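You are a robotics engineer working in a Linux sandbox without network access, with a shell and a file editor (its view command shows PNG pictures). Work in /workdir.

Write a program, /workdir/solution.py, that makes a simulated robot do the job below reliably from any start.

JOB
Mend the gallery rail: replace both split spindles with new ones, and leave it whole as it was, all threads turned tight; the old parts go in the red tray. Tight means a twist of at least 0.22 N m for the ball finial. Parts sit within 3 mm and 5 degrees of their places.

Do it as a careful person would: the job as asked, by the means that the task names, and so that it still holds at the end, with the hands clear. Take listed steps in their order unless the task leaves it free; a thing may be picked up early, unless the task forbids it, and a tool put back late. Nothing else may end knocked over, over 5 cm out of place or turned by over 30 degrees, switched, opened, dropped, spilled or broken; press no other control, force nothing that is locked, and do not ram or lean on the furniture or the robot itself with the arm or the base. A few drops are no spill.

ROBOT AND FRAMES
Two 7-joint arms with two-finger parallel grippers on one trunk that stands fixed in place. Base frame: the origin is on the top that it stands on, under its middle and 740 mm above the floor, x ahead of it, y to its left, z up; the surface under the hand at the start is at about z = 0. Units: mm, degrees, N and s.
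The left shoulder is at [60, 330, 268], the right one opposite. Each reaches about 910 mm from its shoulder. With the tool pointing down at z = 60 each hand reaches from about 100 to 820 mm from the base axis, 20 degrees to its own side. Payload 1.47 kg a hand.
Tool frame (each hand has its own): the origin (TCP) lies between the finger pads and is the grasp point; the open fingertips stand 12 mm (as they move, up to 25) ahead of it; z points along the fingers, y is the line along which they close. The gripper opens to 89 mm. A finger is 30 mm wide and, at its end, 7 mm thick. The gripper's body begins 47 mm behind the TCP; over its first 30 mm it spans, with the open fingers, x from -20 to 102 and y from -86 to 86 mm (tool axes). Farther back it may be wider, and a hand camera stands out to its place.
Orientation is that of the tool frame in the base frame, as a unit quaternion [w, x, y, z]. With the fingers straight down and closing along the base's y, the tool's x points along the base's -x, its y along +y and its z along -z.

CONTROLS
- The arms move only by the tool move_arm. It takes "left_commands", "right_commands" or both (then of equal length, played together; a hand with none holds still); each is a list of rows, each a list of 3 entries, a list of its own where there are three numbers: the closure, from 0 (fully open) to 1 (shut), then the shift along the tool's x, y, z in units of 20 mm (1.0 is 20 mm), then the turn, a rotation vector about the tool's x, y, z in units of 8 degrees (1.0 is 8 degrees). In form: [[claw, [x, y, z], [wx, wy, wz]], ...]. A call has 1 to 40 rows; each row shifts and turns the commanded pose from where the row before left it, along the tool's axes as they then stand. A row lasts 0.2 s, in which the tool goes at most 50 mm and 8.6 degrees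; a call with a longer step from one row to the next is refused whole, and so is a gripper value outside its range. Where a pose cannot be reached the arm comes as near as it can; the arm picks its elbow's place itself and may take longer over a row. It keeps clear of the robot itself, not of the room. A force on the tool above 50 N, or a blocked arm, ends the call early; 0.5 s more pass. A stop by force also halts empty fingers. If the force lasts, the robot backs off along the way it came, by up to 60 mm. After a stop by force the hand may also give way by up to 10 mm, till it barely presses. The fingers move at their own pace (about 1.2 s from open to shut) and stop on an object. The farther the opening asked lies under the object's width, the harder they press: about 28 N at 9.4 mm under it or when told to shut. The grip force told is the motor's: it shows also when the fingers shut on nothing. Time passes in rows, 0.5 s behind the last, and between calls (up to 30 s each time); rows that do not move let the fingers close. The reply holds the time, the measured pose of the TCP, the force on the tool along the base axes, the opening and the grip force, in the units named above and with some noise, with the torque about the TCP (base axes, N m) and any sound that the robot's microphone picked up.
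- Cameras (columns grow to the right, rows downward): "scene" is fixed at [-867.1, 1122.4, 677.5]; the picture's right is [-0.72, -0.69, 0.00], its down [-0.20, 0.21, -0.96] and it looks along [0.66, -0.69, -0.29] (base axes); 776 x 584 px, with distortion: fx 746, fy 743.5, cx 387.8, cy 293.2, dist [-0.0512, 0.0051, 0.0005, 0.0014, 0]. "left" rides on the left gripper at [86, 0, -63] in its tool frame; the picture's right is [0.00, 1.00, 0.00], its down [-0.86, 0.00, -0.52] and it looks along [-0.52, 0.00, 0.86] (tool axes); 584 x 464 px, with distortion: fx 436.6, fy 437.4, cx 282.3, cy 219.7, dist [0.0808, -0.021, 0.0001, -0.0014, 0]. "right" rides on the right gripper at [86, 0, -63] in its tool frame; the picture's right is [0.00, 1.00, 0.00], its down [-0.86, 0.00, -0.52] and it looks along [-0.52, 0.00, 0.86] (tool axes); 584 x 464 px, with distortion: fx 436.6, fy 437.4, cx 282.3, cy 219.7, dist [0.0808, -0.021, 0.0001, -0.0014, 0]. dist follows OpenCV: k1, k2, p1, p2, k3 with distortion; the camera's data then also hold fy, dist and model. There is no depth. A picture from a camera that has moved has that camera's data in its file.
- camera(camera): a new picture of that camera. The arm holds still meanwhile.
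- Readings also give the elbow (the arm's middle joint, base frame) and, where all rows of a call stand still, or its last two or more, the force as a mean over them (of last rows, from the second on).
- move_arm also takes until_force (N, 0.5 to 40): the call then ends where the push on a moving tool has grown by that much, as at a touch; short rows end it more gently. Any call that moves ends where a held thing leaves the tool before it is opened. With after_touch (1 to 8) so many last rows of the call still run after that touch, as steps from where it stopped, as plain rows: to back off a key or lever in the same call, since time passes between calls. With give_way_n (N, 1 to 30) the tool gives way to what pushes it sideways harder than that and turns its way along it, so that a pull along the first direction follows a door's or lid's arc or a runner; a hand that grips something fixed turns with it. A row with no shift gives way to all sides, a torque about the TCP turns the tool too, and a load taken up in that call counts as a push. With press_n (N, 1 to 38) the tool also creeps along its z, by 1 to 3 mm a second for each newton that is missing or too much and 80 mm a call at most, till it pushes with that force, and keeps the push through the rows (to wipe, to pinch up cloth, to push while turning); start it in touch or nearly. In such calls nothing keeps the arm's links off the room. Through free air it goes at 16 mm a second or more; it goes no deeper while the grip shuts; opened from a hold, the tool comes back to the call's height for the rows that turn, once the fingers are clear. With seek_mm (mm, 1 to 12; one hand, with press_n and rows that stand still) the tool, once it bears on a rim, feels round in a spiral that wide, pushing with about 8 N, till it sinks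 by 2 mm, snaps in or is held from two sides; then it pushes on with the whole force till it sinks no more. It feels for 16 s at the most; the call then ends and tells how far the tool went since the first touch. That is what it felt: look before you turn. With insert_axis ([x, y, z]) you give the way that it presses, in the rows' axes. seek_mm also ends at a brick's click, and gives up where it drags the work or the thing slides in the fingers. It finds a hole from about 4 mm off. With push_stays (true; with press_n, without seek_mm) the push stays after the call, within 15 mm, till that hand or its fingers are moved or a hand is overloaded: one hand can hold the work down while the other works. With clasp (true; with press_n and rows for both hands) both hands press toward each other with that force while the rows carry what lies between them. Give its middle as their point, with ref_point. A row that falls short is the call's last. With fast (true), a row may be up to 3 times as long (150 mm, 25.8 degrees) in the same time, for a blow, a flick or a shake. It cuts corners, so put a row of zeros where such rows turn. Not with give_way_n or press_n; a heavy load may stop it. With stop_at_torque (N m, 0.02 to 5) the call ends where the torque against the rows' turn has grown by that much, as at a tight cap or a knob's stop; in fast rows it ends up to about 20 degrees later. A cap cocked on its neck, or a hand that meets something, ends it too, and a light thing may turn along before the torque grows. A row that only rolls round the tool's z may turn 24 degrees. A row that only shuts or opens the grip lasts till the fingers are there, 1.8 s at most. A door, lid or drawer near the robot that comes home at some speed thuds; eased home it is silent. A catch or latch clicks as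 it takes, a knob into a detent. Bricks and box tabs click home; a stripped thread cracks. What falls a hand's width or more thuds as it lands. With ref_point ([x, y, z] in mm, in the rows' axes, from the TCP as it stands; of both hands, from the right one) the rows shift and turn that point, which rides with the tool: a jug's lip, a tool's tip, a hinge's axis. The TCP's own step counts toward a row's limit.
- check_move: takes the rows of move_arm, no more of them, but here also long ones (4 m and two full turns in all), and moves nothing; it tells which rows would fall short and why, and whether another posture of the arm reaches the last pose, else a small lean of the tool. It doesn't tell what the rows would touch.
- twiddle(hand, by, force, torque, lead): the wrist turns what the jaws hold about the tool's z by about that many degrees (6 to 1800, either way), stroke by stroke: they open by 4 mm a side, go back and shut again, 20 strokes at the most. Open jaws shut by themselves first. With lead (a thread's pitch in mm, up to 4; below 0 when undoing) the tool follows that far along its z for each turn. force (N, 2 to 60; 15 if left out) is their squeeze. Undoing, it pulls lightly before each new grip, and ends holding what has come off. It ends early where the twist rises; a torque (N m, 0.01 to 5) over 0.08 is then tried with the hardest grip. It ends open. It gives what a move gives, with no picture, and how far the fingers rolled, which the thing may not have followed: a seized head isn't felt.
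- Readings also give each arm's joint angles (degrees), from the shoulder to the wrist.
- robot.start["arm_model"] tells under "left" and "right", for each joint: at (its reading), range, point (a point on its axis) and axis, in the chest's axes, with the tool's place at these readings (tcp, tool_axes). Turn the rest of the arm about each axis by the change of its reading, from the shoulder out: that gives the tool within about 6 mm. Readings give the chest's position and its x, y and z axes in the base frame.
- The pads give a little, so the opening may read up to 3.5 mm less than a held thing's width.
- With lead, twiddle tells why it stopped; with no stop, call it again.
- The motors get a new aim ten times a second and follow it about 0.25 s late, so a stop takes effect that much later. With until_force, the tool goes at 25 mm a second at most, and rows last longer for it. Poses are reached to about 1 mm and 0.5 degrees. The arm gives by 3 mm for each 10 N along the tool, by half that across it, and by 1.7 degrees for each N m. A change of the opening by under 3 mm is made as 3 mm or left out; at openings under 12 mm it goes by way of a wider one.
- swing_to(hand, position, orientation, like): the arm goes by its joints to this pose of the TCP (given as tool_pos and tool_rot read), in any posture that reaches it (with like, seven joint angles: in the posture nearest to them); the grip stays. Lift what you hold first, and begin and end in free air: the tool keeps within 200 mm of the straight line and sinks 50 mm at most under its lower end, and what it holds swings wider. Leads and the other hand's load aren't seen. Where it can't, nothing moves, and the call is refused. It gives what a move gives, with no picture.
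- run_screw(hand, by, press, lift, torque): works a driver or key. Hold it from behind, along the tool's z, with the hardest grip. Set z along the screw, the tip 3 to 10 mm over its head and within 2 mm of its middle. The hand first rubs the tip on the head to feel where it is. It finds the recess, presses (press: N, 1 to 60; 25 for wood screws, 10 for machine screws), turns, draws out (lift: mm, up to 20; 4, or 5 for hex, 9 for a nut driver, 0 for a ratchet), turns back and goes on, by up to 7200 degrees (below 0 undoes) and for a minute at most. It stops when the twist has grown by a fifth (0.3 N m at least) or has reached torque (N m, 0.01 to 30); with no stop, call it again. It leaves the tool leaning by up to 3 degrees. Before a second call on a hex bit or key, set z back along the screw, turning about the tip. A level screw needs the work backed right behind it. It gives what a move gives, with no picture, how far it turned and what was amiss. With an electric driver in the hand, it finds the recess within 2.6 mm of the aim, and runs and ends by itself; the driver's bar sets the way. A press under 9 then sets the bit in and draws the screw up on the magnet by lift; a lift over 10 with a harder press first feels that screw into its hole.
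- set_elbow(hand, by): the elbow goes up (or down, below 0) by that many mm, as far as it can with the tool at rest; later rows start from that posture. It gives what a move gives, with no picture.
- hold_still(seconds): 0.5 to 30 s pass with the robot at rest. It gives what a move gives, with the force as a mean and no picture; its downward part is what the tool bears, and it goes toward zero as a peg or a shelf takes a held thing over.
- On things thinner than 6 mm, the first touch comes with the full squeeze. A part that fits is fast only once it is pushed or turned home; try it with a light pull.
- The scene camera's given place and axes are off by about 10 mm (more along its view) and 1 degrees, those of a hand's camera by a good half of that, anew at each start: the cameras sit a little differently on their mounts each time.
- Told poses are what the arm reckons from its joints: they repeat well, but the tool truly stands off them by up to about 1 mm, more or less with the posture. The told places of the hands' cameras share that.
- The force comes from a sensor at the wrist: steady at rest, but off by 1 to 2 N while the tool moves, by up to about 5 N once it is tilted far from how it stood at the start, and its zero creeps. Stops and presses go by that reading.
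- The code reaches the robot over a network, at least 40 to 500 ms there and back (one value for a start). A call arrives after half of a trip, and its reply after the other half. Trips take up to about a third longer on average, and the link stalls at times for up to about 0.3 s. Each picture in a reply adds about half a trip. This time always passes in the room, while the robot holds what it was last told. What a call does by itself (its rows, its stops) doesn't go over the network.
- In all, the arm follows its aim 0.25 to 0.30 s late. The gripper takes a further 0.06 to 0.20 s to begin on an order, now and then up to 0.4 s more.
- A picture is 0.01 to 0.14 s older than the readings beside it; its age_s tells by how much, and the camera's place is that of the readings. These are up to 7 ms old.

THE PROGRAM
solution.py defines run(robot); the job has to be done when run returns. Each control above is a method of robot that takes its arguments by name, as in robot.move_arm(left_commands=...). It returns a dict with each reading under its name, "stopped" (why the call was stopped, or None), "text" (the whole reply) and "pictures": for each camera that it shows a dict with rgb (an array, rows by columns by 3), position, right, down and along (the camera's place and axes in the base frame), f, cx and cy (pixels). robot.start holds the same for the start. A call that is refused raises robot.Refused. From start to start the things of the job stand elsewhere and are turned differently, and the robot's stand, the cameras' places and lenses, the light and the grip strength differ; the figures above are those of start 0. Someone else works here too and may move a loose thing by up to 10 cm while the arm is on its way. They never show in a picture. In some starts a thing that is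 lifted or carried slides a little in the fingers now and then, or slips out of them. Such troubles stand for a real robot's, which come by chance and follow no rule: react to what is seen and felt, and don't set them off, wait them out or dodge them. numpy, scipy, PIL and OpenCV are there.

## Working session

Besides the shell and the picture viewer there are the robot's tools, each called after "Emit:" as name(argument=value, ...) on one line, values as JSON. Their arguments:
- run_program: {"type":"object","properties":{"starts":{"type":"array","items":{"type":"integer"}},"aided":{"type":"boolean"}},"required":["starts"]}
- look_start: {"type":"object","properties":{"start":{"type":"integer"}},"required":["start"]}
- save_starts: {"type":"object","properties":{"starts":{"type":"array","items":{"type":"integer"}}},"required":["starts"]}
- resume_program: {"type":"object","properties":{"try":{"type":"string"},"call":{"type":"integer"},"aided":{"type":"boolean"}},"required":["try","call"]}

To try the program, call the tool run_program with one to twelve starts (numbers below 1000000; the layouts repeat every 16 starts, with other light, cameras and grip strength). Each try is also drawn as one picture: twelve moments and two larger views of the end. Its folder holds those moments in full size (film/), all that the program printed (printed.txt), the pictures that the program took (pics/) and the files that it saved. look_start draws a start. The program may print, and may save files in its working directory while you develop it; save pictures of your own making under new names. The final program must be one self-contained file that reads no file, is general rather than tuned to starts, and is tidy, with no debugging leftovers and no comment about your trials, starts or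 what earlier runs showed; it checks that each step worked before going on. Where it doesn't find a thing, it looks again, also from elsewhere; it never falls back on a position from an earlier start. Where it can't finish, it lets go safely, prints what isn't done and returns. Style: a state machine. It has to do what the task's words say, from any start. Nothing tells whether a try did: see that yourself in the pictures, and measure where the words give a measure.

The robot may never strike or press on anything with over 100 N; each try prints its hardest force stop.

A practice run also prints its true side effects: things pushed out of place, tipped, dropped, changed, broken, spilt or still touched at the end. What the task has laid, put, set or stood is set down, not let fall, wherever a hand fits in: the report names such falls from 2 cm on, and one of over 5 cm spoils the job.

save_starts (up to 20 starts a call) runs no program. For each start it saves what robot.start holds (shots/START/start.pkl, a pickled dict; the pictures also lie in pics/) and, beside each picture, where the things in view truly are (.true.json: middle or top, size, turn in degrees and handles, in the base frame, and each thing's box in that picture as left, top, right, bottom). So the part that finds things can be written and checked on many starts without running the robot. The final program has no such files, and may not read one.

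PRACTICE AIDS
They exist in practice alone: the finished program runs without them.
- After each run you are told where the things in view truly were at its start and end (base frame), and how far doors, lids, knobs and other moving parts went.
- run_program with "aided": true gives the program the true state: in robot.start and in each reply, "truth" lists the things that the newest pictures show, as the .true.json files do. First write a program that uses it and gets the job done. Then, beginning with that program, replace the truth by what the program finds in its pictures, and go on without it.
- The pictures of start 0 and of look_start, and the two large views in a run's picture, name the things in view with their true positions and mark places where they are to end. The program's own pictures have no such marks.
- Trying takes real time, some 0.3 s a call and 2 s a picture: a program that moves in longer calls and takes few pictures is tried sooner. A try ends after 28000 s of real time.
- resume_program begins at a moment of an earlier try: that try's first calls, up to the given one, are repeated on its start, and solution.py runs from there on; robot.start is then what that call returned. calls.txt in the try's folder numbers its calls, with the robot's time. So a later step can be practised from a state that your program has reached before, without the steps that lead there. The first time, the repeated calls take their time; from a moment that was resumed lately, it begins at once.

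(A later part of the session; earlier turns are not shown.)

```bash
cd /workdir && ls dev && wc -l dev/p_*.py && grep -n '.\{121,\}' dev/p_*.py | head; cat dev/build.sh; cat dev/ed.py
```

```text
a1.py
a2.py
build.sh
cam0.py
dump.py
e1.py
e2.py
e3.py
e4.py
e5.py
ed.py
final.py
flip.py
g1.py
g10.py
g11.py
g12.py
g13.py
g14.py
g15.py
g16.py
g2.py
g3.py
g4.py
g5.py
g6.py
g7.py
g8.py
g9.py
good_021.py
h.py
h2.py
inj.py
inj2.py
kin.py
leaf.py
lib0.py
mont.py
mounts.pkl
overlay.py
p_arm.py
p_bench.py
p_find.py
p_geom.py
p_head.py
p_job.py
p_parts.py
p_vision.py
s1.py
s2.py
sum.py
t1.py
t2.py
t3.py
t4.py
t5.py
t6.py
t7.py
t8.py
t9.py
x1.py
x2.py
  210 dev/p_arm.py
  129 dev/p_bench.py
  123 dev/p_find.py
   87 dev/p_geom.py
   16 dev/p_head.py
  700 dev/p_job.py
   82 dev/p_parts.py
  197 dev/p_vision.py
 1544 total
cd /workdir/dev; touch p_head.py; cat p_head.py p_geom.py p_parts.py p_vision.py p_find.py p_arm.py p_bench.py p_job.py > final.py
if [ "$1" = final ]; then cp final.py ../solution.py; else cat final.py overlay.py $1 > ../solution.py; fi
python -m py_compile ../solution.py && wc -l final.py; rm -rf ../__pycache__
def sub(f,a,b):
    f='/workdir/dev/'+f; s=open(f).read(); assert s.count(a)==1,(f,a[:60],s.count(a)); open(f,'w').write(s.replace(a,b))
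def between(f,a,b,new):
    f='/workdir/dev/'+f; s=open(f).read(); assert s.count(a)==1,(f,a,s.count(a)); i=s.index(a); j=s.index(b,i+1) if b else len(s); open(f,'w').write(s[:i]+new+s[j:])
A,J,B,F,V,P,G='p_arm.py p_job.py p_bench.py p_find.py p_vision.py p_parts.py p_geom.py'.split()
```

```bash
cd /workdir && cat dev/p_head.py dev/p_geom.py dev/p_parts.py
```

```text
"""Mends the gallery rail: replaces both split spindles with new ones and puts the old ones in the red tray.

The job is a state machine (see State and Job). After SURVEY, each errand starts from CHOOSE, which looks the rail
over and picks what is still to do:

    finial off           GRASP, UNSCREW, LIFT, PARK
    handrail off         GRASP, LIFT, PARK
    split spindle out    GRASP, LIFT, DISCARD
    new spindle in       GRASP, LIFT, SEAT_SPINDLE
    handrail on          GRASP, LIFT, SEAT_HANDRAIL
    finial on            GRASP, LIFT, START_FINIAL, TIGHTEN

A part that has fallen or was moved leads to SEARCH, and from there, if the way it lies asks for it, to MAKE_ROOM or
TURN_OVER. Any other failed check leads to BACK_OFF. Things are measured by fitting the outlines of their shapes to
the pictures of the hand cameras. Units are mm, degrees and N.
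"""
from collections import Counter
from contextlib import suppress
from enum import Enum
from functools import cache
from itertools import islice, product

import cv2
import numpy as np
from scipy import ndimage
from scipy.spatial.distance import cdist
from scipy.spatial.transform import Rotation

X, Y, Z = np.eye(3)
ASKEW = X + 2 * Y + 3 * Z


# ---------------------------------------------------------------- geometry

def pose(place=(0, 0, 0), axes=np.eye(3)):
    """A rigid transform as a 4 x 4 matrix."""
    matrix = np.eye(4)
    matrix[:3, :3], matrix[:3, 3] = axes, place
    return matrix


def turn(vector):
    """The rotation matrix of a rotation vector in degrees."""
    return Rotation.from_rotvec(vector, degrees=True).as_matrix()


def turn_vector(axes):
    return Rotation.from_matrix(axes).as_rotvec(degrees=True)


def nudge(six):
    """The transform of three shifts (mm) and three turns (degrees)."""
    return pose(six[:3], turn(six[3:]))


def apply(matrix, points):
    return np.asarray(points, float) @ matrix[:3, :3].T + matrix[:3, 3]


def heading(vector):
    return np.degrees(np.arctan2(vector[1], vector[0]))


def wrap(angle, middle=0, period=360):
    """The like angle that lies nearest to `middle`."""
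    return middle + (angle - middle + period / 2) % period - period / 2


def lean(axes):
    """The angle between a frame's z and the vertical."""
    return np.degrees(np.arccos(np.clip(axes[2, 2], -1, 1)))


def axes_along(axis, first=X):
    """Axes with z along `axis` and x as near to `first` as it can be."""
    return Rotation.align_vectors([axis, first], [Z, X], [np.inf, 1])[0].as_matrix()


def grid(*ticks):
    return np.stack(np.meshgrid(*ticks, indexing='ij'), axis=-1).astype(float)


inverse = np.linalg.inv
length = np.linalg.norm


def lathe(profile, sides=32):
    """A turned solid as convex pieces, from its (height, radius) profile."""
    angle = np.linspace(0, 2 * np.pi, sides, endpoint=False)
    rings = [np.c_[r * np.cos(angle), r * np.sin(angle), np.full(sides, z)] for z, r in profile]
    return [np.vstack(pair) for pair in zip(rings, rings[1:])]


def bar(section, half_length, pieces=1):
    """A bar along y as convex pieces, from its (height, half width) section."""
    cuts = np.linspace(-half_length, half_length, pieces + 1)
    return [np.array([(side * half, y, z) for z, half in section for side in (-1, 1) for y in ends])
            for ends in zip(cuts, cuts[1:])]


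def block(xs, ys, zs):
    """An upright block as one convex piece."""
    return [grid(xs, ys, zs).reshape(-1, 3)]


# ---------------------------------------------------------------- the parts

# Turned parts as (height, radius). A spindle starts at the tip of its lower tenon, the finial at its foot.
SPINDLE = [(0, 2.6), (3, 4.4), (12, 4.4), (12, 10.5), (20.5, 10.6), (22.7, 7.1), (26.3, 9.5), (27.5, 6.3),
           (35.3, 10.3), (39.6, 11.7), (43, 11.8), (48.5, 11), (56, 8.9), (67, 6.9), (77.2, 5.7), (80.6, 8.9),
           (83, 6.6), (86, 9.4), (102, 9.4), (102, 4.5), (110.3, 4.5), (113.2, 2.7)]
FINIAL = [(0, 15.2), (4.9, 15.6), (8, 11.4), (12, 10.1), (16, 11.7), (20.3, 15.3), (24.6, 16.9), (28.7, 17.5),
          (33.1, 17), (37.7, 15.4), (41.2, 12.8), (44.5, 8.5), (45.5, 3.1), (48, 3), (50.3, 2.3)]
SHAPES = {
    'spindle': lathe(SPINDLE),
    'finial': lathe(FINIAL),
    'handrail': bar([(0, 18.7), (3.5, 20.1), (11.1, 20.4), (16.5, 19.4), (20, 16.2)], 190, 12),
    'base': bar([(15, 28.9), (21.7, 28)], 194.8, 12),
    'fence': block((-43, 43), (-186, 186), (1, 14)) + block((-20, 20), (-209, 209), (1, 14)),
    'post': bar([(0, 16.5), (92, 16.5)], 16.5) + bar([(0, 19), (14, 19)], 19) + bar([(78, 19), (83, 19)], 19)
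    + lathe([(92, 4), (123, 4)]),
    'tray': block((-64, 64), (-94, 94), (0, 4))
    + block((-64, -58), (-94, 94), (0, 40)) + block((58, 64), (-94, 94), (0, 40))
    + block((-64, 64), (-94, -88), (0, 40)) + block((-64, 64), (88, 94), (0, 40)),
}
SLOTS = (-165, -110, -55, 55, 110, 165)
BASE_TOP = 22
SEATS = {'spindle': 10, 'handrail': 112, 'finial': 132}
WIDTHS = {'spindle': 18.5, 'finial': 33.5, 'handrail': 39}
# A tint is log(red / green), log(green / blue) against the grey table; each runs from its sheen to its full colour.
TINTS = {
    'grey': [(-0.01, -0.01), (0.01, 0.01)],
    'split': [(0.09, 0.18), (0.13, 0.23)],
    'pale': [(0.17, 0.26), (0.23, 0.36)],
    'dark': [(0.17, 0.10), (0.32, 0.30)],
    'new': [(0.36, 0.25), (0.48, 0.43)],
    'red': [(0.5, 0.07), (1.2, 0.3)],
}


class Part:
    """A thing of a known shape and tint, and where it is."""

    def __init__(self, shape, tint, where):
        self.shape, self.tint, self.pose = shape, tint, where

    @property
    def place(self):
        return self.pose[:3, 3]

    @property
    def corners(self):
        return np.vstack(SHAPES[self.shape])

    @property
    def middle(self):
        return apply(self.pose, (self.corners.min(axis=0) + self.corners.max(axis=0)) / 2)

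    @property
    def lowest(self):
        return apply(self.pose, self.corners)[:, 2].min()

    @property
    def showing(self):
        """The pieces that make its outline: a standing spindle hides its lower tenon."""
        return SHAPES[self.shape][3 * (self.shape == 'spindle' and lean(self.pose) < 30):]

    def width(self, tool):
        """How wide it is between the fingers of a tool that grips it."""
        edgewise = self.shape == 'handrail' and abs(tool[:3, 1] @ self.pose[:3, 2]) > 0.7
        return 20 if edgewise else WIDTHS[self.shape]

    def level_out(self):
        """Makes the pose level if it is so as nearly as pictures can tell. Returns whether it is level."""
        across, along, up = self.pose[2, :3]
        doubt = 0.044 if self.shape == 'spindle' else 0.2
        if np.hypot(across, along) > doubt or (self.shape == 'handrail' and abs(along) > 0.02):
            return False
        self.pose = pose(self.place, axes_along(up * Z, self.pose[:3, 0]))
        return True


def fingertips(opening):
    """How far the fingertips stand ahead of the TCP: they move on an arc."""
    return 25 - 13 * (opening / 89) ** 3
```

```bash
cd /workdir && cat dev/p_vision.py dev/p_find.py
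```

```text
# ---------------------------------------------------------------- vision

BLIND = 255  # the layer of pixels that are outside the picture or behind the fingers


class Eye:
    """What is learnt about a hand camera: how it truly sits, and how it shows grey."""

    def __init__(self):
        self.mount, self.grey = np.eye(4), None


def commonest(tints):
    """The middle of the densest cluster of tints."""
    middle = np.median(tints, axis=0)
    for width in np.geomspace(0.04, 0.01, 12):
        middle = np.average(tints, axis=0, weights=np.exp(-0.5 * (length(tints - middle, axis=1) / width) ** 2))
    return middle


class View:
    """One undistorted picture of a hand camera."""

    def __init__(self, picture, eye, tool, opening):
        self.eye, self.tool = eye, tool
        self.focal, self.centre = np.array([picture['f'], picture['fy']]), np.array([picture['cx'], picture['cy']])
        lens = np.array([[self.focal[0], 0, self.centre[0]], [0, self.focal[1], self.centre[1]], [0, 0, 1]])
        self.told = pose(picture['position'], np.c_[picture['right'], picture['down'], picture['along']])
        raw = np.dstack([picture['rgb'], np.ones(picture['rgb'].shape[:2])]).astype(np.float32)
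        flat = cv2.undistort(raw, lens, np.array(picture['dist']))
        self.rgb = cv2.GaussianBlur(flat[..., :3], (0, 0), 0.7)
        logs = np.log(self.rgb + 4)
        tint = logs[..., :2] - logs[..., 1:]
        if eye.grey is None:
            eye.grey = commonest(cv2.blur(tint, (5, 5))[logs.mean(axis=2) > np.median(logs) - 0.5])
        self.tint, self.shade = tint - eye.grey, logs.mean(axis=2) - np.median(logs)
        self.blind = (flat[..., 3] < 0.99).astype(np.uint8)
        if opening is not None:
            tip = fingertips(opening) + 2
            section = [(-2, tip), (11, tip), (-2, -30), (38, -30)]
            finger = np.array([(x, opening / 2 + y, z) for x in (-16, 16) for y, z in section])
            self.paint(self.blind, [finger, finger * [1, -1, 1]], tool, 1)
        self.blind = cv2.dilate(self.blind, np.ones((5, 5), np.uint8), borderValue=1)

    @property
    def camera(self):
        return self.told @ self.eye.mount

    def project(self, points, where=np.eye(4)):
        """Pixels and depths of points that are given in the frame `where`."""
        local = apply(inverse(self.camera) @ where, points)
        return local[..., :2] / np.maximum(local[..., 2:], 1) * self.focal + self.centre, local[..., 2]

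    def paint(self, canvas, pieces, where, value):
        """Fills the outlines of convex pieces; returns each one's corners, in space and in the picture."""
        outlines = []
        for piece in pieces:
            pixels, depth = self.project(piece, where)
            if depth.min() > 15:
                order = cv2.convexHull(pixels.astype(np.float32), returnPoints=False)[:, 0]
                cv2.fillConvexPoly(canvas, np.rint(pixels[order] * 16).astype(np.int32), value, shift=4)
                outlines.append((piece[order], pixels[order]))
        return outlines

    def draw(self, parts):
        """Paints the parts from back to front. Returns the layer that shows in each pixel (0 for none),
        and for each part its layer and outlines."""
        layers, drawn = np.zeros(self.blind.shape, np.uint8), {}
        order = sorted(parts, key=lambda part: length(part.place - self.camera[:3, 3]) / -100 + part.place[2])
        for layer, part in enumerate(order, 1):
            drawn[part] = layer, self.paint(layers, part.showing, part.pose, layer)
        layers[self.blind > 0] = BLIND
        return layers, drawn


def read(image, pixels, outside=0):
    """The image's values at the nearest pixels."""
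    framed = np.pad(image, 1, constant_values=outside)
    column, row = np.moveaxis(np.clip(np.rint(pixels) + 1, 0, np.array(framed.shape[::-1]) - 1).astype(int), -1, 0)
    return framed[row, column]


def unlikeness(tints, name):
    """How far measured tints lie from a named one."""
    first, last = np.array(TINTS[name], np.float32)
    share = np.clip((tints - first) @ (last - first) / length(last - first) ** 2, 0, 1)
    return length(tints - first - share[..., None] * (last - first), axis=-1)


def outline_points(layers, layer, outlines, gap=3.0):
    """Points on a part's visible outline: in its own frame, in the picture, and their outward normals."""
    found = [np.zeros((0, 7))]
    for corners, pixels in outlines:
        closed = np.c_[corners, pixels][np.r_[:len(pixels), 0]]
        sides = np.diff(closed, axis=0)
        sizes = length(sides[:, 3:], axis=1)
        ends = np.cumsum(sizes)
        marks = np.arange(gap / 2, ends[-1], gap)
        side = np.searchsorted(ends, marks)
        share = 1 - (ends[side] - marks) / sizes[side]
        normals = sides[side][:, [4, 3]] * [1, -1] / sizes[side, None]
        found.append(np.c_[closed[side] + share[:, None] * sides[side], normals])
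    found = np.vstack(found)
    across = read(layers, found[:, None, 3:5] + np.array([-1.5, 1.3, 3.5])[:, None] * found[:, None, 5:], BLIND)
    free = (across[:, 0] == layer) & (across[:, 1:] < layer).all(axis=1)
    return found[free, :3], found[free, 5:]


def find_edges(view, pixels, normals, tint, reach):
    """Along each normal, the offset of the best edge that has the given tint inside, and its weight."""
    steps = np.arange(-reach - 4, reach + 5)
    lines = pixels[:, None] + steps[:, None] * normals[:, None]
    rgb, tints, shade = (cv2.remap(image, lines.astype(np.float32), None, cv2.INTER_LINEAR)
                         for image in (view.rgb, view.tint, view.shade))
    colours = ndimage.uniform_filter1d(np.dstack([tints, 0.35 * shade]), 3, axis=1)
    inside, outside = colours[:, 2:-6], colours[:, 6:-2]
    slope = length(rgb[:, 2:] - rgb[:, :-2], axis=2)
    before, at, after = slope[:, 2:-4], slope[:, 3:-3], slope[:, 4:-2]
    own, other = (np.exp(-(unlikeness(side[..., :2], tint) / 0.09) ** 2) for side in (inside, outside))
    score = np.minimum(length(inside - outside, axis=2) / 0.15, 1) * np.sqrt(own) * np.clip(0.5 + own - other, 0, 1)
    score *= (at >= before) & (at > after) & (read(view.blind, lines, 1)[:, 4:-4] == 0)
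    best = np.arange(len(pixels)), np.argmax(score * np.exp(-0.5 * (steps[4:-4] / reach) ** 2), axis=1)
    fine = 0.5 * (before[best] - after[best]) / np.minimum(before[best] - 2 * at[best] + after[best], -1e-3)
    return steps[4:-4][best[1]] + np.clip(fine, -0.5, 0.5), score[best]


def fit(views, parts, spread, scene=(), reaches=(8, 5, 3, 2), about=None, mount_spread=(0,) * 6):
    """Moves the parts as one, about the first one's frame, until their outlines lie on the pictures' edges.
    `spread` tells how far each of the six motions is expected to go, `mount_spread` the same for the camera
    on its hand. Returns the share of the outlines that the pictures bear out."""
    frame, eye = parts[0].pose if about is None else about, views[0].eye
    within, mount = [inverse(frame) @ part.pose for part in parts], eye.mount
    scale = np.r_[spread, mount_spread].astype(float)
    free = np.eye(12)[:, scale > 0] * scale[:, None]

    def arrange(values):
        motion = free @ values
        moved = frame @ nudge(motion[:6])
        for part, own in zip(parts, within):
            part.pose = moved @ own
        eye.mount = mount @ nudge(motion[6:])
        return moved

    def misses(values):
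        moved = arrange(values)
        return np.concatenate([np.sum((view.project(points, moved)[0] - targets) * normals, axis=1)
                               for view, points, normals, targets in matches])

    values = np.zeros(free.shape[1])
    for reach in reaches:
        matches, weights = [], []
        for view in views:
            layers, drawn = view.draw({*parts, *scene})
            for part, own in zip(parts, within):
                points, normals = outline_points(layers, *drawn[part])
                if len(points):
                    pixels = view.project(points, part.pose)[0]
                    offsets, scores = find_edges(view, pixels, normals, part.tint, reach)
                    matches.append((view, apply(own, points), normals, pixels + offsets[:, None] * normals))
                    weights.append(scores)
        if not matches:
            return 0.0
        weights = np.concatenate(weights)
        for _ in range(4):
            miss = misses(values)
            slopes = np.array([misses(values + 1e-3 * step) - miss for step in np.eye(len(values))]).T / 1e-3
            trust = weights / (1 + (miss / (0.3 * reach)) ** 2) / (0.8 * reach) ** 2
            stiffness = slopes.T @ (trust[:, None] * slopes) + np.eye(len(values))
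            values -= np.linalg.solve(stiffness, slopes.T @ (trust * miss) + values)
        miss = misses(values)
    return float(np.mean((weights > 0.15) & (np.abs(miss) < 1.5)))


def cover(views, part, scene):
    """The share of the part's visible face that has its tint."""
    agree = []
    for view in views:
        layers, drawn = view.draw({part, *scene})
        face = ndimage.binary_erosion(layers == drawn[part][0], iterations=2) & (view.shade > -1.2)
        agree.append(unlikeness(view.tint[face], part.tint) < 0.06)
    return np.concatenate(agree).sum() / max(sum(map(len, agree)), 50)


def find_hole(view, face, span, least=0.35, radius=4.4, step=0.25):
    """The middle of a dark hole within `span` (x, y) of the origin of a flat face, in its frame, or None."""
    ticks = [np.arange(-half - 7, half + 7, step) for half in span]
    points = grid(*ticks, [0])[:, :, 0]
    pixels = view.project(points, face)[0].astype(np.float32)
    shade = cv2.remap(view.shade, pixels, None, cv2.INTER_LINEAR)
    rim = length(grid(*[np.arange(-7, 7.01, step)] * 2), axis=-1) - radius
    outer, inner = (np.exp(-((rim - side) / 0.5) ** 2) for side in (0.7, -0.7))
    contrast = cv2.filter2D(shade, -1, outer / outer.sum() - inner / inner.sum())
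    contrast[ndimage.maximum_filter(read(view.blind, pixels, 1), int(12 / step)) > 0] = 0
    contrast[np.any(np.abs(points[..., :2]) > span, axis=-1)] = 0
    return points.reshape(-1, 3)[np.argmax(contrast)] if contrast.max() > least else None


# ---------------------------------------------------------------- finding things

CELL = 2
TABLE = grid(np.arange(0, 760, CELL), np.arange(-700, 700, CELL), [0])[:, :, 0]


def cells(points):
    """Places as (column, row) in a chart of the table."""
    return (np.asarray(points)[..., :2] - TABLE[0, 0, :2])[..., ::-1] / CELL


def verdicts(view, tint, scene):
    """Per pixel: 1 where something not in the scene shows the tint, -1 where plainly nothing does, else 0."""
    layers, drawn = view.draw(scene)
    alike = [layer for part, (layer, _) in drawn.items() if part.tint == tint]
    tall = [layer for part, (layer, _) in drawn.items() if part.shape not in ('base', 'fence', 'tray')]
    explained, hidden = (ndimage.binary_dilation(np.isin(layers, some + [BLIND]), iterations=4)
                         for some in (alike, alike + tall))
    if tint == 'grey':
        shown = (unlikeness(cv2.blur(view.tint, (5, 5)), tint) < 0.025) & (np.abs(view.shade + 0.1) < 0.4)
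    else:
        shown = (unlikeness(view.tint, tint) < 0.05) & (view.shade > -1.3)
    return np.where(ndimage.binary_opening(shown, np.ones((4, 4))) & ~explained, 1, hidden - 1).astype(np.int8)


def votes(views, points, tint, scene=()):
    """For each point, the number of pictures for and against its having the tint."""
    said = np.array([read(verdicts(view, tint, scene), view.project(points)[0]) for view in views])
    return np.sum(said > 0, axis=0), np.sum(said < 0, axis=0)


def clumps(mask, points, least):
    """The points of each connected clump of at least so many, the largest first."""
    labels = ndimage.label(mask)[0]
    sizes = np.bincount(labels.ravel())
    return [points[labels == label] for label in np.argsort(-sizes) if label and sizes[label] >= least]


def patches(views, tint, height, scene=(), least=100):
    """Where the pictures show the tint, taken to lie at the given height."""
    yes, no = votes(views, TABLE + height * Z, tint, scene)
    return clumps(ndimage.binary_closing((yes > 0) & (yes >= no), iterations=3), TABLE + height * Z, least)


def sightings(views, tint, scene, within):
    """Places over the chart's marked cells where something outside the scene shows the tint, the likeliest first."""
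    space = TABLE[::3, ::3, None] + np.arange(8, 190, 8)[:, None] * Z
    yes, no = votes(views, space, tint, scene)
    shown = (yes > 0) & (no == 0) & within[::3, ::3, None]
    clouds = clumps(shown & (yes > 1), space, 12) + clumps(shown & (space[..., 2] < 20), space, 12)
    return [np.median(cloud, axis=0) for cloud in clouds]


def flat_pose(patch):
    """The pose on the table and the size of the rectangle round a patch, with y along its length."""
    middle, size, angle = cv2.minAreaRect(patch[:, :2].astype(np.float32))
    return pose([*middle, 0], turn(Z * wrap(angle + 90 * (size[0] > size[1]), 0, 180))), np.sort(size)


def guesses(shape, cloud):
    """Poses in which the shape might fill a cloud of points."""
    middle = cloud.mean(axis=0)
    long = np.linalg.svd(cloud - middle, full_matrices=False)[2][0]
    if shape == 'handrail':
        reach = (cloud - middle) @ long
        middle += long * (reach.min() + reach.max()) / 2
        flat = axes_along(long, Z) @ np.c_[Y, Z, X]
        return [pose(middle, flat @ turn(Y * roll)) @ pose(-10 * Z) for roll in (0, 90, -90)]
    if shape == 'finial':
        lying = [turn(Z * angle) @ X for angle in range(0, 360, 30)]
        return [pose(middle, axes_along(axis, ASKEW)) @ pose(-24 * Z) for axis in [Z] + lying]
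    return [pose(middle, axes_along(axis, ASKEW)) @ pose(-up * Z) for axis in (long, -long) for up in (50, 60)]


def centre_on_hole(view, handrail):
    """Slides the handrail's pose along itself onto the hole in its top, if that shows."""
    top = handrail.pose @ pose(20 * Z)
    hole = find_hole(view, top, (4, 40))
    if hole is not None and apply(inverse(top), view.camera[:3, 3])[2] > 0:
        handrail.pose = handrail.pose @ pose(hole[1] * Y)


def centre_on_ends(views, handrail, scene):
    """Slides the handrail's pose along itself to the stretch that has its tint, if that is clearly elsewhere."""
    along = np.arange(-400, 401, 2)
    yes, no = votes(views, apply(handrail.pose, np.outer(along, Y) + 10 * Z), handrail.tint, scene)
    shift = along[np.argmax(np.convolve(yes - no, np.ones(191), 'same') - np.abs(along) / 4)]
    if abs(shift) > 6:
        handrail.pose = handrail.pose @ pose(shift * Y)


def tell_faces(views, handrail):
    """Turns the handrail's pose over if it shows the other face: only the underside has holes for the spindles."""
    sights = [apply(inverse(handrail.pose), view.camera[:3, 3]) for view in views]
    view, sight = max(zip(views, sights), key=lambda entry: abs(entry[1][2]) / length(entry[1]))
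    face = handrail.pose @ pose(20 * Z * (sight[2] > 0))
    holes = sum(find_hole(view, face @ pose(slot * Y), (5, 25), least=0.12) is not None for slot in SLOTS)
    if (holes > 2) == (sight[2] > 0):
        handrail.pose = handrail.pose @ pose(20 * Z, turn(180 * Y))


def locate(views, shape, tint, near, scene, seats=()):
    """Carves out what has the tint round a place, and fits the shape to it. Returns the parts found."""
    half, step, roll = (230, 4, 0) if shape == 'handrail' else (110, 3, 12)
    ticks = np.arange(-half, half, step)
    space = grid(near[0] + ticks, near[1] + ticks, np.arange(1, 190, step))
    yes, no = votes(views, space, tint, scene)
    found = []
    for cloud in clumps((yes >= 2) & (no == 0), np.concatenate([space, yes[..., None]], axis=-1), 6000 / step ** 3)[:3]:
        cloud, seen_by_all = cloud[:, :3], cloud[:, 3] == len(views)
        tried = [Part(shape, tint, where) for where in seats]
        tried = [part for part in tried if length(cloud - part.middle, axis=1).min() < 20]
        for layer in (cloud, cloud[seen_by_all], cloud[cloud[:, 2] < 24]):
            tried += [Part(shape, tint, where) for where in guesses(shape, layer)] if len(layer) > 50 else []
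        support = [fit(views, [part], (8, 8, 8, 12, roll, 12), [*scene, *found], (14, 10, 7, 5, 3, 2, 2))
                   * (part.lowest > -5) for part in tried]
        if max(support) > 0.6:
            found.append(tried[np.argmax(support)])
            if shape == 'handrail':
                tell_faces(views, found[-1])
    return found
```

```bash
cd /workdir && cat dev/p_arm.py dev/p_bench.py
```

```text
# ---------------------------------------------------------------- the arms

class Trouble(Exception):
    """A step did not come out as it should."""


class Dropped(Trouble):
    """A part has left the hand, or is not where it was."""


class OutOfSight(Trouble):
    """The arm cannot bring its camera to bear on a place."""


DOWN = turn(180 * X)
SHOULDERS = {'left': np.array([60, 330, 268]), 'right': np.array([60, -330, 268])}


def facing(yaw, pitch=0):
    """Tool axes with the fingers down and the camera toward `yaw`, then pitched so that the camera sinks."""
    return turn(yaw * Z) @ DOWN @ turn(-pitch * Y)


def bearing(axes):
    """The yaw of tool axes, whichever way they lean."""
    _, _, z, w = Rotation.from_matrix(axes @ DOWN).as_quat()
    return 2 * np.degrees(np.arctan2(z, w))


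def shifted(where, shift):
    return pose(shift) @ where


def raised(where, height):
    return shifted(where, max(0, height - where[2, 3]) * Z)


def box(xs, ys, zs, gap):
    return grid(*(np.linspace(low, high, int((high - low) / gap) + 2) for low, high in (xs, ys, zs))).reshape(-1, 3)


@cache
def hand_points(opening):
    """Points that fill the fingers with their links, the gripper's body, the wrist and the camera (tool frame)."""
    pad = [box((-11, 11), (0, 7), (-1, 0), 6), box((-15, 15), (0, 7), (-20, -4), 6),
           box((-13, 13), (0, 14), (-45, -5), 8)]
    links = [box((-11, 11), (0, 16 + out), (-44 - out, -42 - out), 8) for out in range(2, 36, 8)]
    finger = np.vstack(pad + links) + [0, opening / 2, fingertips(opening)]
    body = [box((-24, 24), (-56, 56), (-90, -47), 12), box((-40, 40), (-56, 56), (-160, -90), 16)]
    wrist = [box((-50, 50), (-50, 50), (-220, -160), 25), box((-95, 95), (-95, 95), (-290, -220), 32)]
    camera = box((62, 108), (-18, 18), (-100, -48), 12)
    return np.vstack([finger, finger * [1, -1, 1], *body, *wrist, camera])


class Arm:
    """One arm with its gripper and camera. `aim` is the pose last commanded, from which the next rows start."""

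    def __init__(self, robot, side):
        self.robot, self.side, self.sign = robot, side, 1 if side == 'left' else -1
        self.eye, self.claw, self.held, self.hold = Eye(), 0.0, None, None
        self.note(robot.start)
        self.resync()
        told = robot.start['pictures'][side]
        self.lens_place, self.lens_axis = apply(inverse(self.tool), told['position']), told['along'] @ self.tool[:3, :3]

    def note(self, reply):
        w, x, y, z = reply[self.side + '_tool_rot']
        self.tool = pose(reply[self.side + '_tool_pos'], Rotation.from_quat([x, y, z, w]).as_matrix())
        self.opening, self.force = reply[self.side + '_opening'], reply[self.side + '_force']
        self.roll = reply[self.side + '_joint angles'][6]
        if self.held:
            self.held.pose = self.tool @ self.hold
        return reply['stopped'] or ''

    def resync(self):
        """Goes on from where the tool is, after a call that chose its own way."""
        self.aim = self.tool
        self.yaw = wrap(bearing(self.tool[:3, :3]), self.outward(self.tool) + self.sign * self.roll)

    def rows(self, path):
        steps = [inverse(before) @ after for before, after in zip(path, path[1:])]
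        return [[self.claw, (step[:3, 3] / 20).tolist(), (turn_vector(step[:3, :3]) / 8).tolist()] for step in steps]

    def send(self, rows, **options):
        """Plays rows. Returns whether they ended early as the options ask; any other stop is trouble."""
        stop = self.note(self.robot.move_arm(**{self.side + '_commands': rows}, **options))
        if stop:
            self.resync()
        if self.held and ('left the tool' in stop or self.opening < self.held.width(self.tool) / 2):
            raise Dropped(f'the {self.held.shape} slipped out of the {self.side} hand')
        if stop and not ('as was asked' in stop or 'bears again' in stop):
            raise Trouble(f'the {self.side} arm was stopped: {stop}')
        return bool(stop)

    def outward(self, where):
        """The yaw at which the wrist is in the middle of its range there."""
        return heading(where[:3, 3] - SHOULDERS[self.side])

    def strain(self, where):
        """How far the wrist would be beyond the reach that leaves the elbow bent."""
        return max(length(apply(where, -270 * Z) - SHOULDERS[self.side]) - 690, 0)

    def yaw_for(self, target):
        """The target's yaw within the range that the wrist turns through."""
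        yaw = wrap(bearing(target[:3, :3]), self.yaw)
        return yaw if abs(yaw - self.yaw) < 10 else wrap(yaw, self.outward(target))

    def path(self, target, step=30):
        """Poses on a straight line from the aim to the target."""
        ends = [np.r_[where[:3, 3], yaw, turn_vector(facing(yaw).T @ where[:3, :3])]
                for where, yaw in ((self.aim, self.yaw), (target, self.yaw_for(target)))]
        change = ends[1] - ends[0]
        count = int(max(length(change[:3]) / step, (abs(change[3]) + length(change[4:])) / 8)) + 1
        return [pose(mark[:3], facing(mark[3]) @ turn(mark[4:])) for mark in np.linspace(*ends, count + 1)]

    def reaches(self, *targets):
        """Whether the arm can follow straight lines through the targets."""
        aim, yaw, path = self.aim, self.yaw, [self.aim]
        for target in targets:
            legs = self.path(target)
            path += legs[:0:-8][::-1]
            self.aim, self.yaw = target, self.yaw_for(target)
        self.aim, self.yaw = aim, yaw
        try:
            return 'fall short' not in self.robot.check_move(**{self.side + '_commands': self.rows(path)})['text']
        except self.robot.Refused:
            return False

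    def go(self, target, step=30, **options):
        """Goes straight to the target. Returns whether a touch ended the move."""
        rows, yaw = self.rows(self.path(target, step)), self.yaw_for(target)
        for first in range(0, len(rows), 40):
            if self.send(rows[first:first + 40], **options):
                return True
        miss = inverse(target) @ self.tool
        miss = np.r_[miss[:3, 3], turn_vector(miss[:3, :3])]
        self.aim, self.yaw = target @ nudge(miss / 4), yaw
        if length(miss[:3]) > 1.5 or length(miss[3:]) > 0.8:
            self.resync()
        return False

    def reach(self, target, step=30, **options):
        """Goes to a target in free air and makes sure that it is there."""
        for _ in range(3):
            if self.go(target, step, **options) or length(self.force) > 14:
                raise Trouble(f'the {self.side} hand has met something')
            if self.aim is not self.tool:
                return
        if length(self.tool[:3, 3] - target[:3, 3]) > 4 or lean(self.tool.T @ target) > 3:
            raise Trouble(f'the {self.side} arm does not reach {target[:3, 3].round()}')

    def ease(self, target):
        """The same close to things: slowly, and ready to stop at a touch."""
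        self.reach(target, 5, until_force=8)

    def feel(self, shift, force, step=2):
        """Moves slowly by the shift until it touches. Returns whether it did."""
        return self.go(shifted(self.aim, shift), step, until_force=force)

    def press(self, force, roll=0, **options):
        """Presses straight down, rolling about the tool's z meanwhile."""
        self.send([[self.claw, [0, 0, 0], [0, 0, roll / 80]]] * 10, press_n=force,
                  insert_axis=(-self.aim[2, :3]).tolist(), **options)
        self.resync()

    def grip(self, opening):
        self.claw = float(np.clip(1 - opening / 89, 0, 1))
        self.send([[self.claw, [0, 0, 0], [0, 0, 0]]])

    def take(self, part):
        """Shuts the fingers on a part, which draws its middle line between the pads."""
        hold, line = inverse(self.tool) @ part.pose, part.pose[:3, 1 if part.shape == 'handrail' else 2]
        between = apply(inverse(self.tool), part.middle + line * (line @ (self.tool[:3, 3] - part.middle)))
        self.grip(0)
        if not -3 < self.opening - part.width(self.tool) < 6:
            raise Dropped(f'the fingers did not close on the {part.shape}')
        self.held, self.hold = part, shifted(hold, -between[1] * Y)

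    def let_go(self):
        width, self.held = self.opening, None
        self.grip(width + 20)

    def twiddle(self, **options):
        """Turns what is between the jaws. Returns why it stopped."""
        stop = self.note(self.robot.twiddle(hand=self.side, force=30, **options))
        self.resync()
        return stop

    def look(self):
        picture = self.robot.camera(camera=self.side)['pictures'][self.side]
        return View(picture, self.eye, self.tool, None if self.held else self.opening)

    def viewpoint(self, point, yaw, slant, distance):
        """The tool pose from which the camera looks at a point, `slant` degrees off the vertical."""
        axes = facing(yaw, slant + np.degrees(np.arcsin(self.lens_axis[0])))
        return pose(point - axes @ (self.lens_place + distance * self.lens_axis), axes)

    @property
    def resting(self):
        return pose([300, 430 * self.sign, 400], facing(0))

    def unwind(self):
        """Rises and swings to its resting place, in a posture that leaves the wrist room to turn."""
        self.go(raised(self.aim, 400))
        x, y, z, w = Rotation.from_matrix(self.resting[:3, :3]).as_quat().tolist()
        self.note(self.robot.swing_to(hand=self.side, position=self.resting[:3, 3].tolist(), orientation=[w, x, y, z],
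                                      like=[15 * self.sign, -40, 0, 122, 0, 97, 10 * self.sign]))
        self.resync()


# ---------------------------------------------------------------- what is known of the bench

TALL = 280


class Bench:
    """Where everything stands. The rail's frame lies on the table under the post, with y along the rail."""

    def __init__(self, frame):
        self.base, self.fence = Part('base', 'pale', frame), Part('fence', 'grey', frame)
        self.post = Part('post', 'pale', frame @ pose(20 * Z))
        self.handrail = Part('handrail', 'dark', self.seat('handrail'))
        self.finial = Part('finial', 'new', self.seat('finial'))
        self.spindles, self.tray, self.lost, self.laid = [], None, [], []
        self.ground = np.zeros(TABLE.shape[:2], np.float32)

    def seat(self, shape, slot=0):
        return self.base.pose @ pose([0, slot, SEATS[shape]])

    @property
    def front(self):
        return heading(self.base.pose[:, 0])

    @property
    def loose(self):
        return [part for part in (self.handrail, self.finial, *self.spindles) if part not in self.lost]

    @property
    def scene(self):
        return [self.base, self.fence, self.post, *self.loose] + [self.tray] * bool(self.tray)

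    def slot_of(self, part):
        """Where along the rail the part's nearest seat is."""
        along = apply(inverse(self.base.pose), part.place)[1]
        return min(SLOTS, key=lambda slot: abs(slot - along)) if part.shape == 'spindle' else 0

    def offset(self, part):
        """The part's pose in the frame of its nearest seat."""
        return inverse(self.seat(part.shape, self.slot_of(part))) @ part.pose

    def seated(self, part):
        offset = self.offset(part)
        ends = apply(offset, [-165 * Y, 165 * Y])[:, 2] if part is self.handrail else 0
        return part not in self.lost and length(offset[:3, 3]) < 2.5 and lean(offset) < 4 and np.abs(ends).max() < 2.5

    def on_stud(self, part):
        """Whether the post's stud is in the hole of the finial or the handrail."""
        x, y, z = self.offset(part)[:3, 3]
        return part not in self.lost and np.hypot(x, y) < 4 and -4 < z < 14

    def off_rail(self, part):
        """Whether the part lies where it does not hinder the work on the spindles."""
        x, y, z = np.abs(apply(inverse(self.base.pose) @ part.pose, part.corners)).T
        return z.max() < 65 and not np.any((x < 46) & (y < 216))

    def in_tray(self, part):
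        ends = apply(inverse(self.tray.pose) @ part.pose, [0 * Z, 113 * Z])
        return part not in self.lost and np.all(np.abs(ends) < [68, 98, 45])

    def old_parts_left(self):
        old = [part for part in self.spindles if part.tint == 'split']
        return [part for part in old if not (part in self.laid and self.in_tray(part))]

    def empty_slots(self):
        filled = [self.slot_of(part) for part in self.spindles if part.tint == 'new' and self.seated(part)]
        return [slot for slot in SLOTS if slot not in filled]

    def lose(self, part):
        if part not in self.lost:
            self.lost.append(part)

    def fit_rail(self, views, spread=(2, 2, 0, 0, 0, 0.5), **options):
        """Fits the base with all that is seated on it."""
        before, mounted = self.base.pose, [part for part in self.loose if self.seated(part)]
        support = fit(views, [self.base, *mounted], spread, self.scene, **options)
        for part in (self.fence, self.post):
            part.pose = self.base.pose @ inverse(before) @ part.pose
        return support

    def measure(self, views, part, spread=(4, 4, 3, 3, 3, 4)):
        """Fits a part that is at rest about where it was. Returns whether it is there."""
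        fit(views, [part], spread, self.scene, (14, 9, 5, 3, 2), pose(part.middle))
        tips = not part.level_out()
        spread = np.multiply(spread, [1, 1, 1, tips, tips, 1])
        support = fit(views, [part], spread, self.scene, (3, 2), pose(part.middle))
        if part is self.handrail and not self.on_stud(part):
            centre_on_hole(views[-1], part)
        return support > 0.5 and cover(views, part, self.scene) > 0.6

    def chart_ground(self, views):
        """Heights of all that has no model: the spares' stand is low, anything broad is tall, the rest a mound."""
        free, taken = votes(views, TABLE, 'grey', self.scene)
        self.ground[:] = 0
        for patch in patches(views, 'pale', 20, self.scene, least=1000):
            if length(patch.mean(axis=0) - self.base.place) < 420 and np.ptp(patch, axis=0).max() < 160:
                cv2.fillConvexPoly(self.ground, cv2.convexHull(cells(patch).astype(np.int32)), 22)
        ahead = TABLE[..., 0] - self.base.place[0]
        unknown = (free == 0) & ((taken > 1) | (ahead > 200)) & (ahead > -80) & (self.relief(20) == 0)
        unknown = ndimage.binary_opening(unknown, iterations=4)
        broad = ndimage.binary_opening(ndimage.binary_closing(unknown, iterations=12), iterations=16)
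        self.ground[unknown] = np.minimum(20 + 2 * CELL * ndimage.distance_transform_edt(unknown), TALL)[unknown]
        self.ground[broad] = TALL
        for shoulder in SHOULDERS.values():
            self.ground[length(TABLE[..., :2] - shoulder[:2], axis=-1) < 75] = shoulder[2] + 75

    def relief(self, margin, without=None):
        """A chart of how high things stand, each widened by the margin."""
        heights = np.zeros_like(self.ground)
        pieces = [apply(part.pose, piece) for part in self.scene if part is not without for piece in SHAPES[part.shape]]
        for piece in sorted(pieces, key=lambda piece: piece[:, 2].max()):
            cv2.fillConvexPoly(heights, cv2.convexHull(np.rint(cells(piece)).astype(np.int32)), piece[:, 2].max())
        return ndimage.maximum_filter(np.maximum(heights, self.ground), 2 * (margin // CELL) + 1)

    def ways_out(self, part):
        """The level shifts that a lying part can make without climbing, those that end in the open first."""
        heights, corners = self.relief(0, part), apply(part.pose, part.corners)
        room = np.minimum(CELL * ndimage.distance_transform_edt(heights < 5), 60)
        room[TABLE[..., 0] < self.base.place[0] + 30] *= 0.3
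        shifts = [distance * turn(angle * Z)[:, 0] for angle in range(0, 360, 30) for distance in (40, 24)]
        climbs = [-min(headroom(corners + share * shift, heights) for share in (0.3, 0.6, 1)) for shift in shifts]
        return sorted((shift for shift, climb in zip(shifts, climbs) if climb < max(min(climbs), 0) + 4),
                      key=lambda shift: -read(room, cells(corners + shift)).mean())


def headroom(points, heights):
    """How far the lowest of the points stays above what is under it."""
    return np.min(points[:, 2] - read(heights, cells(points)))
```

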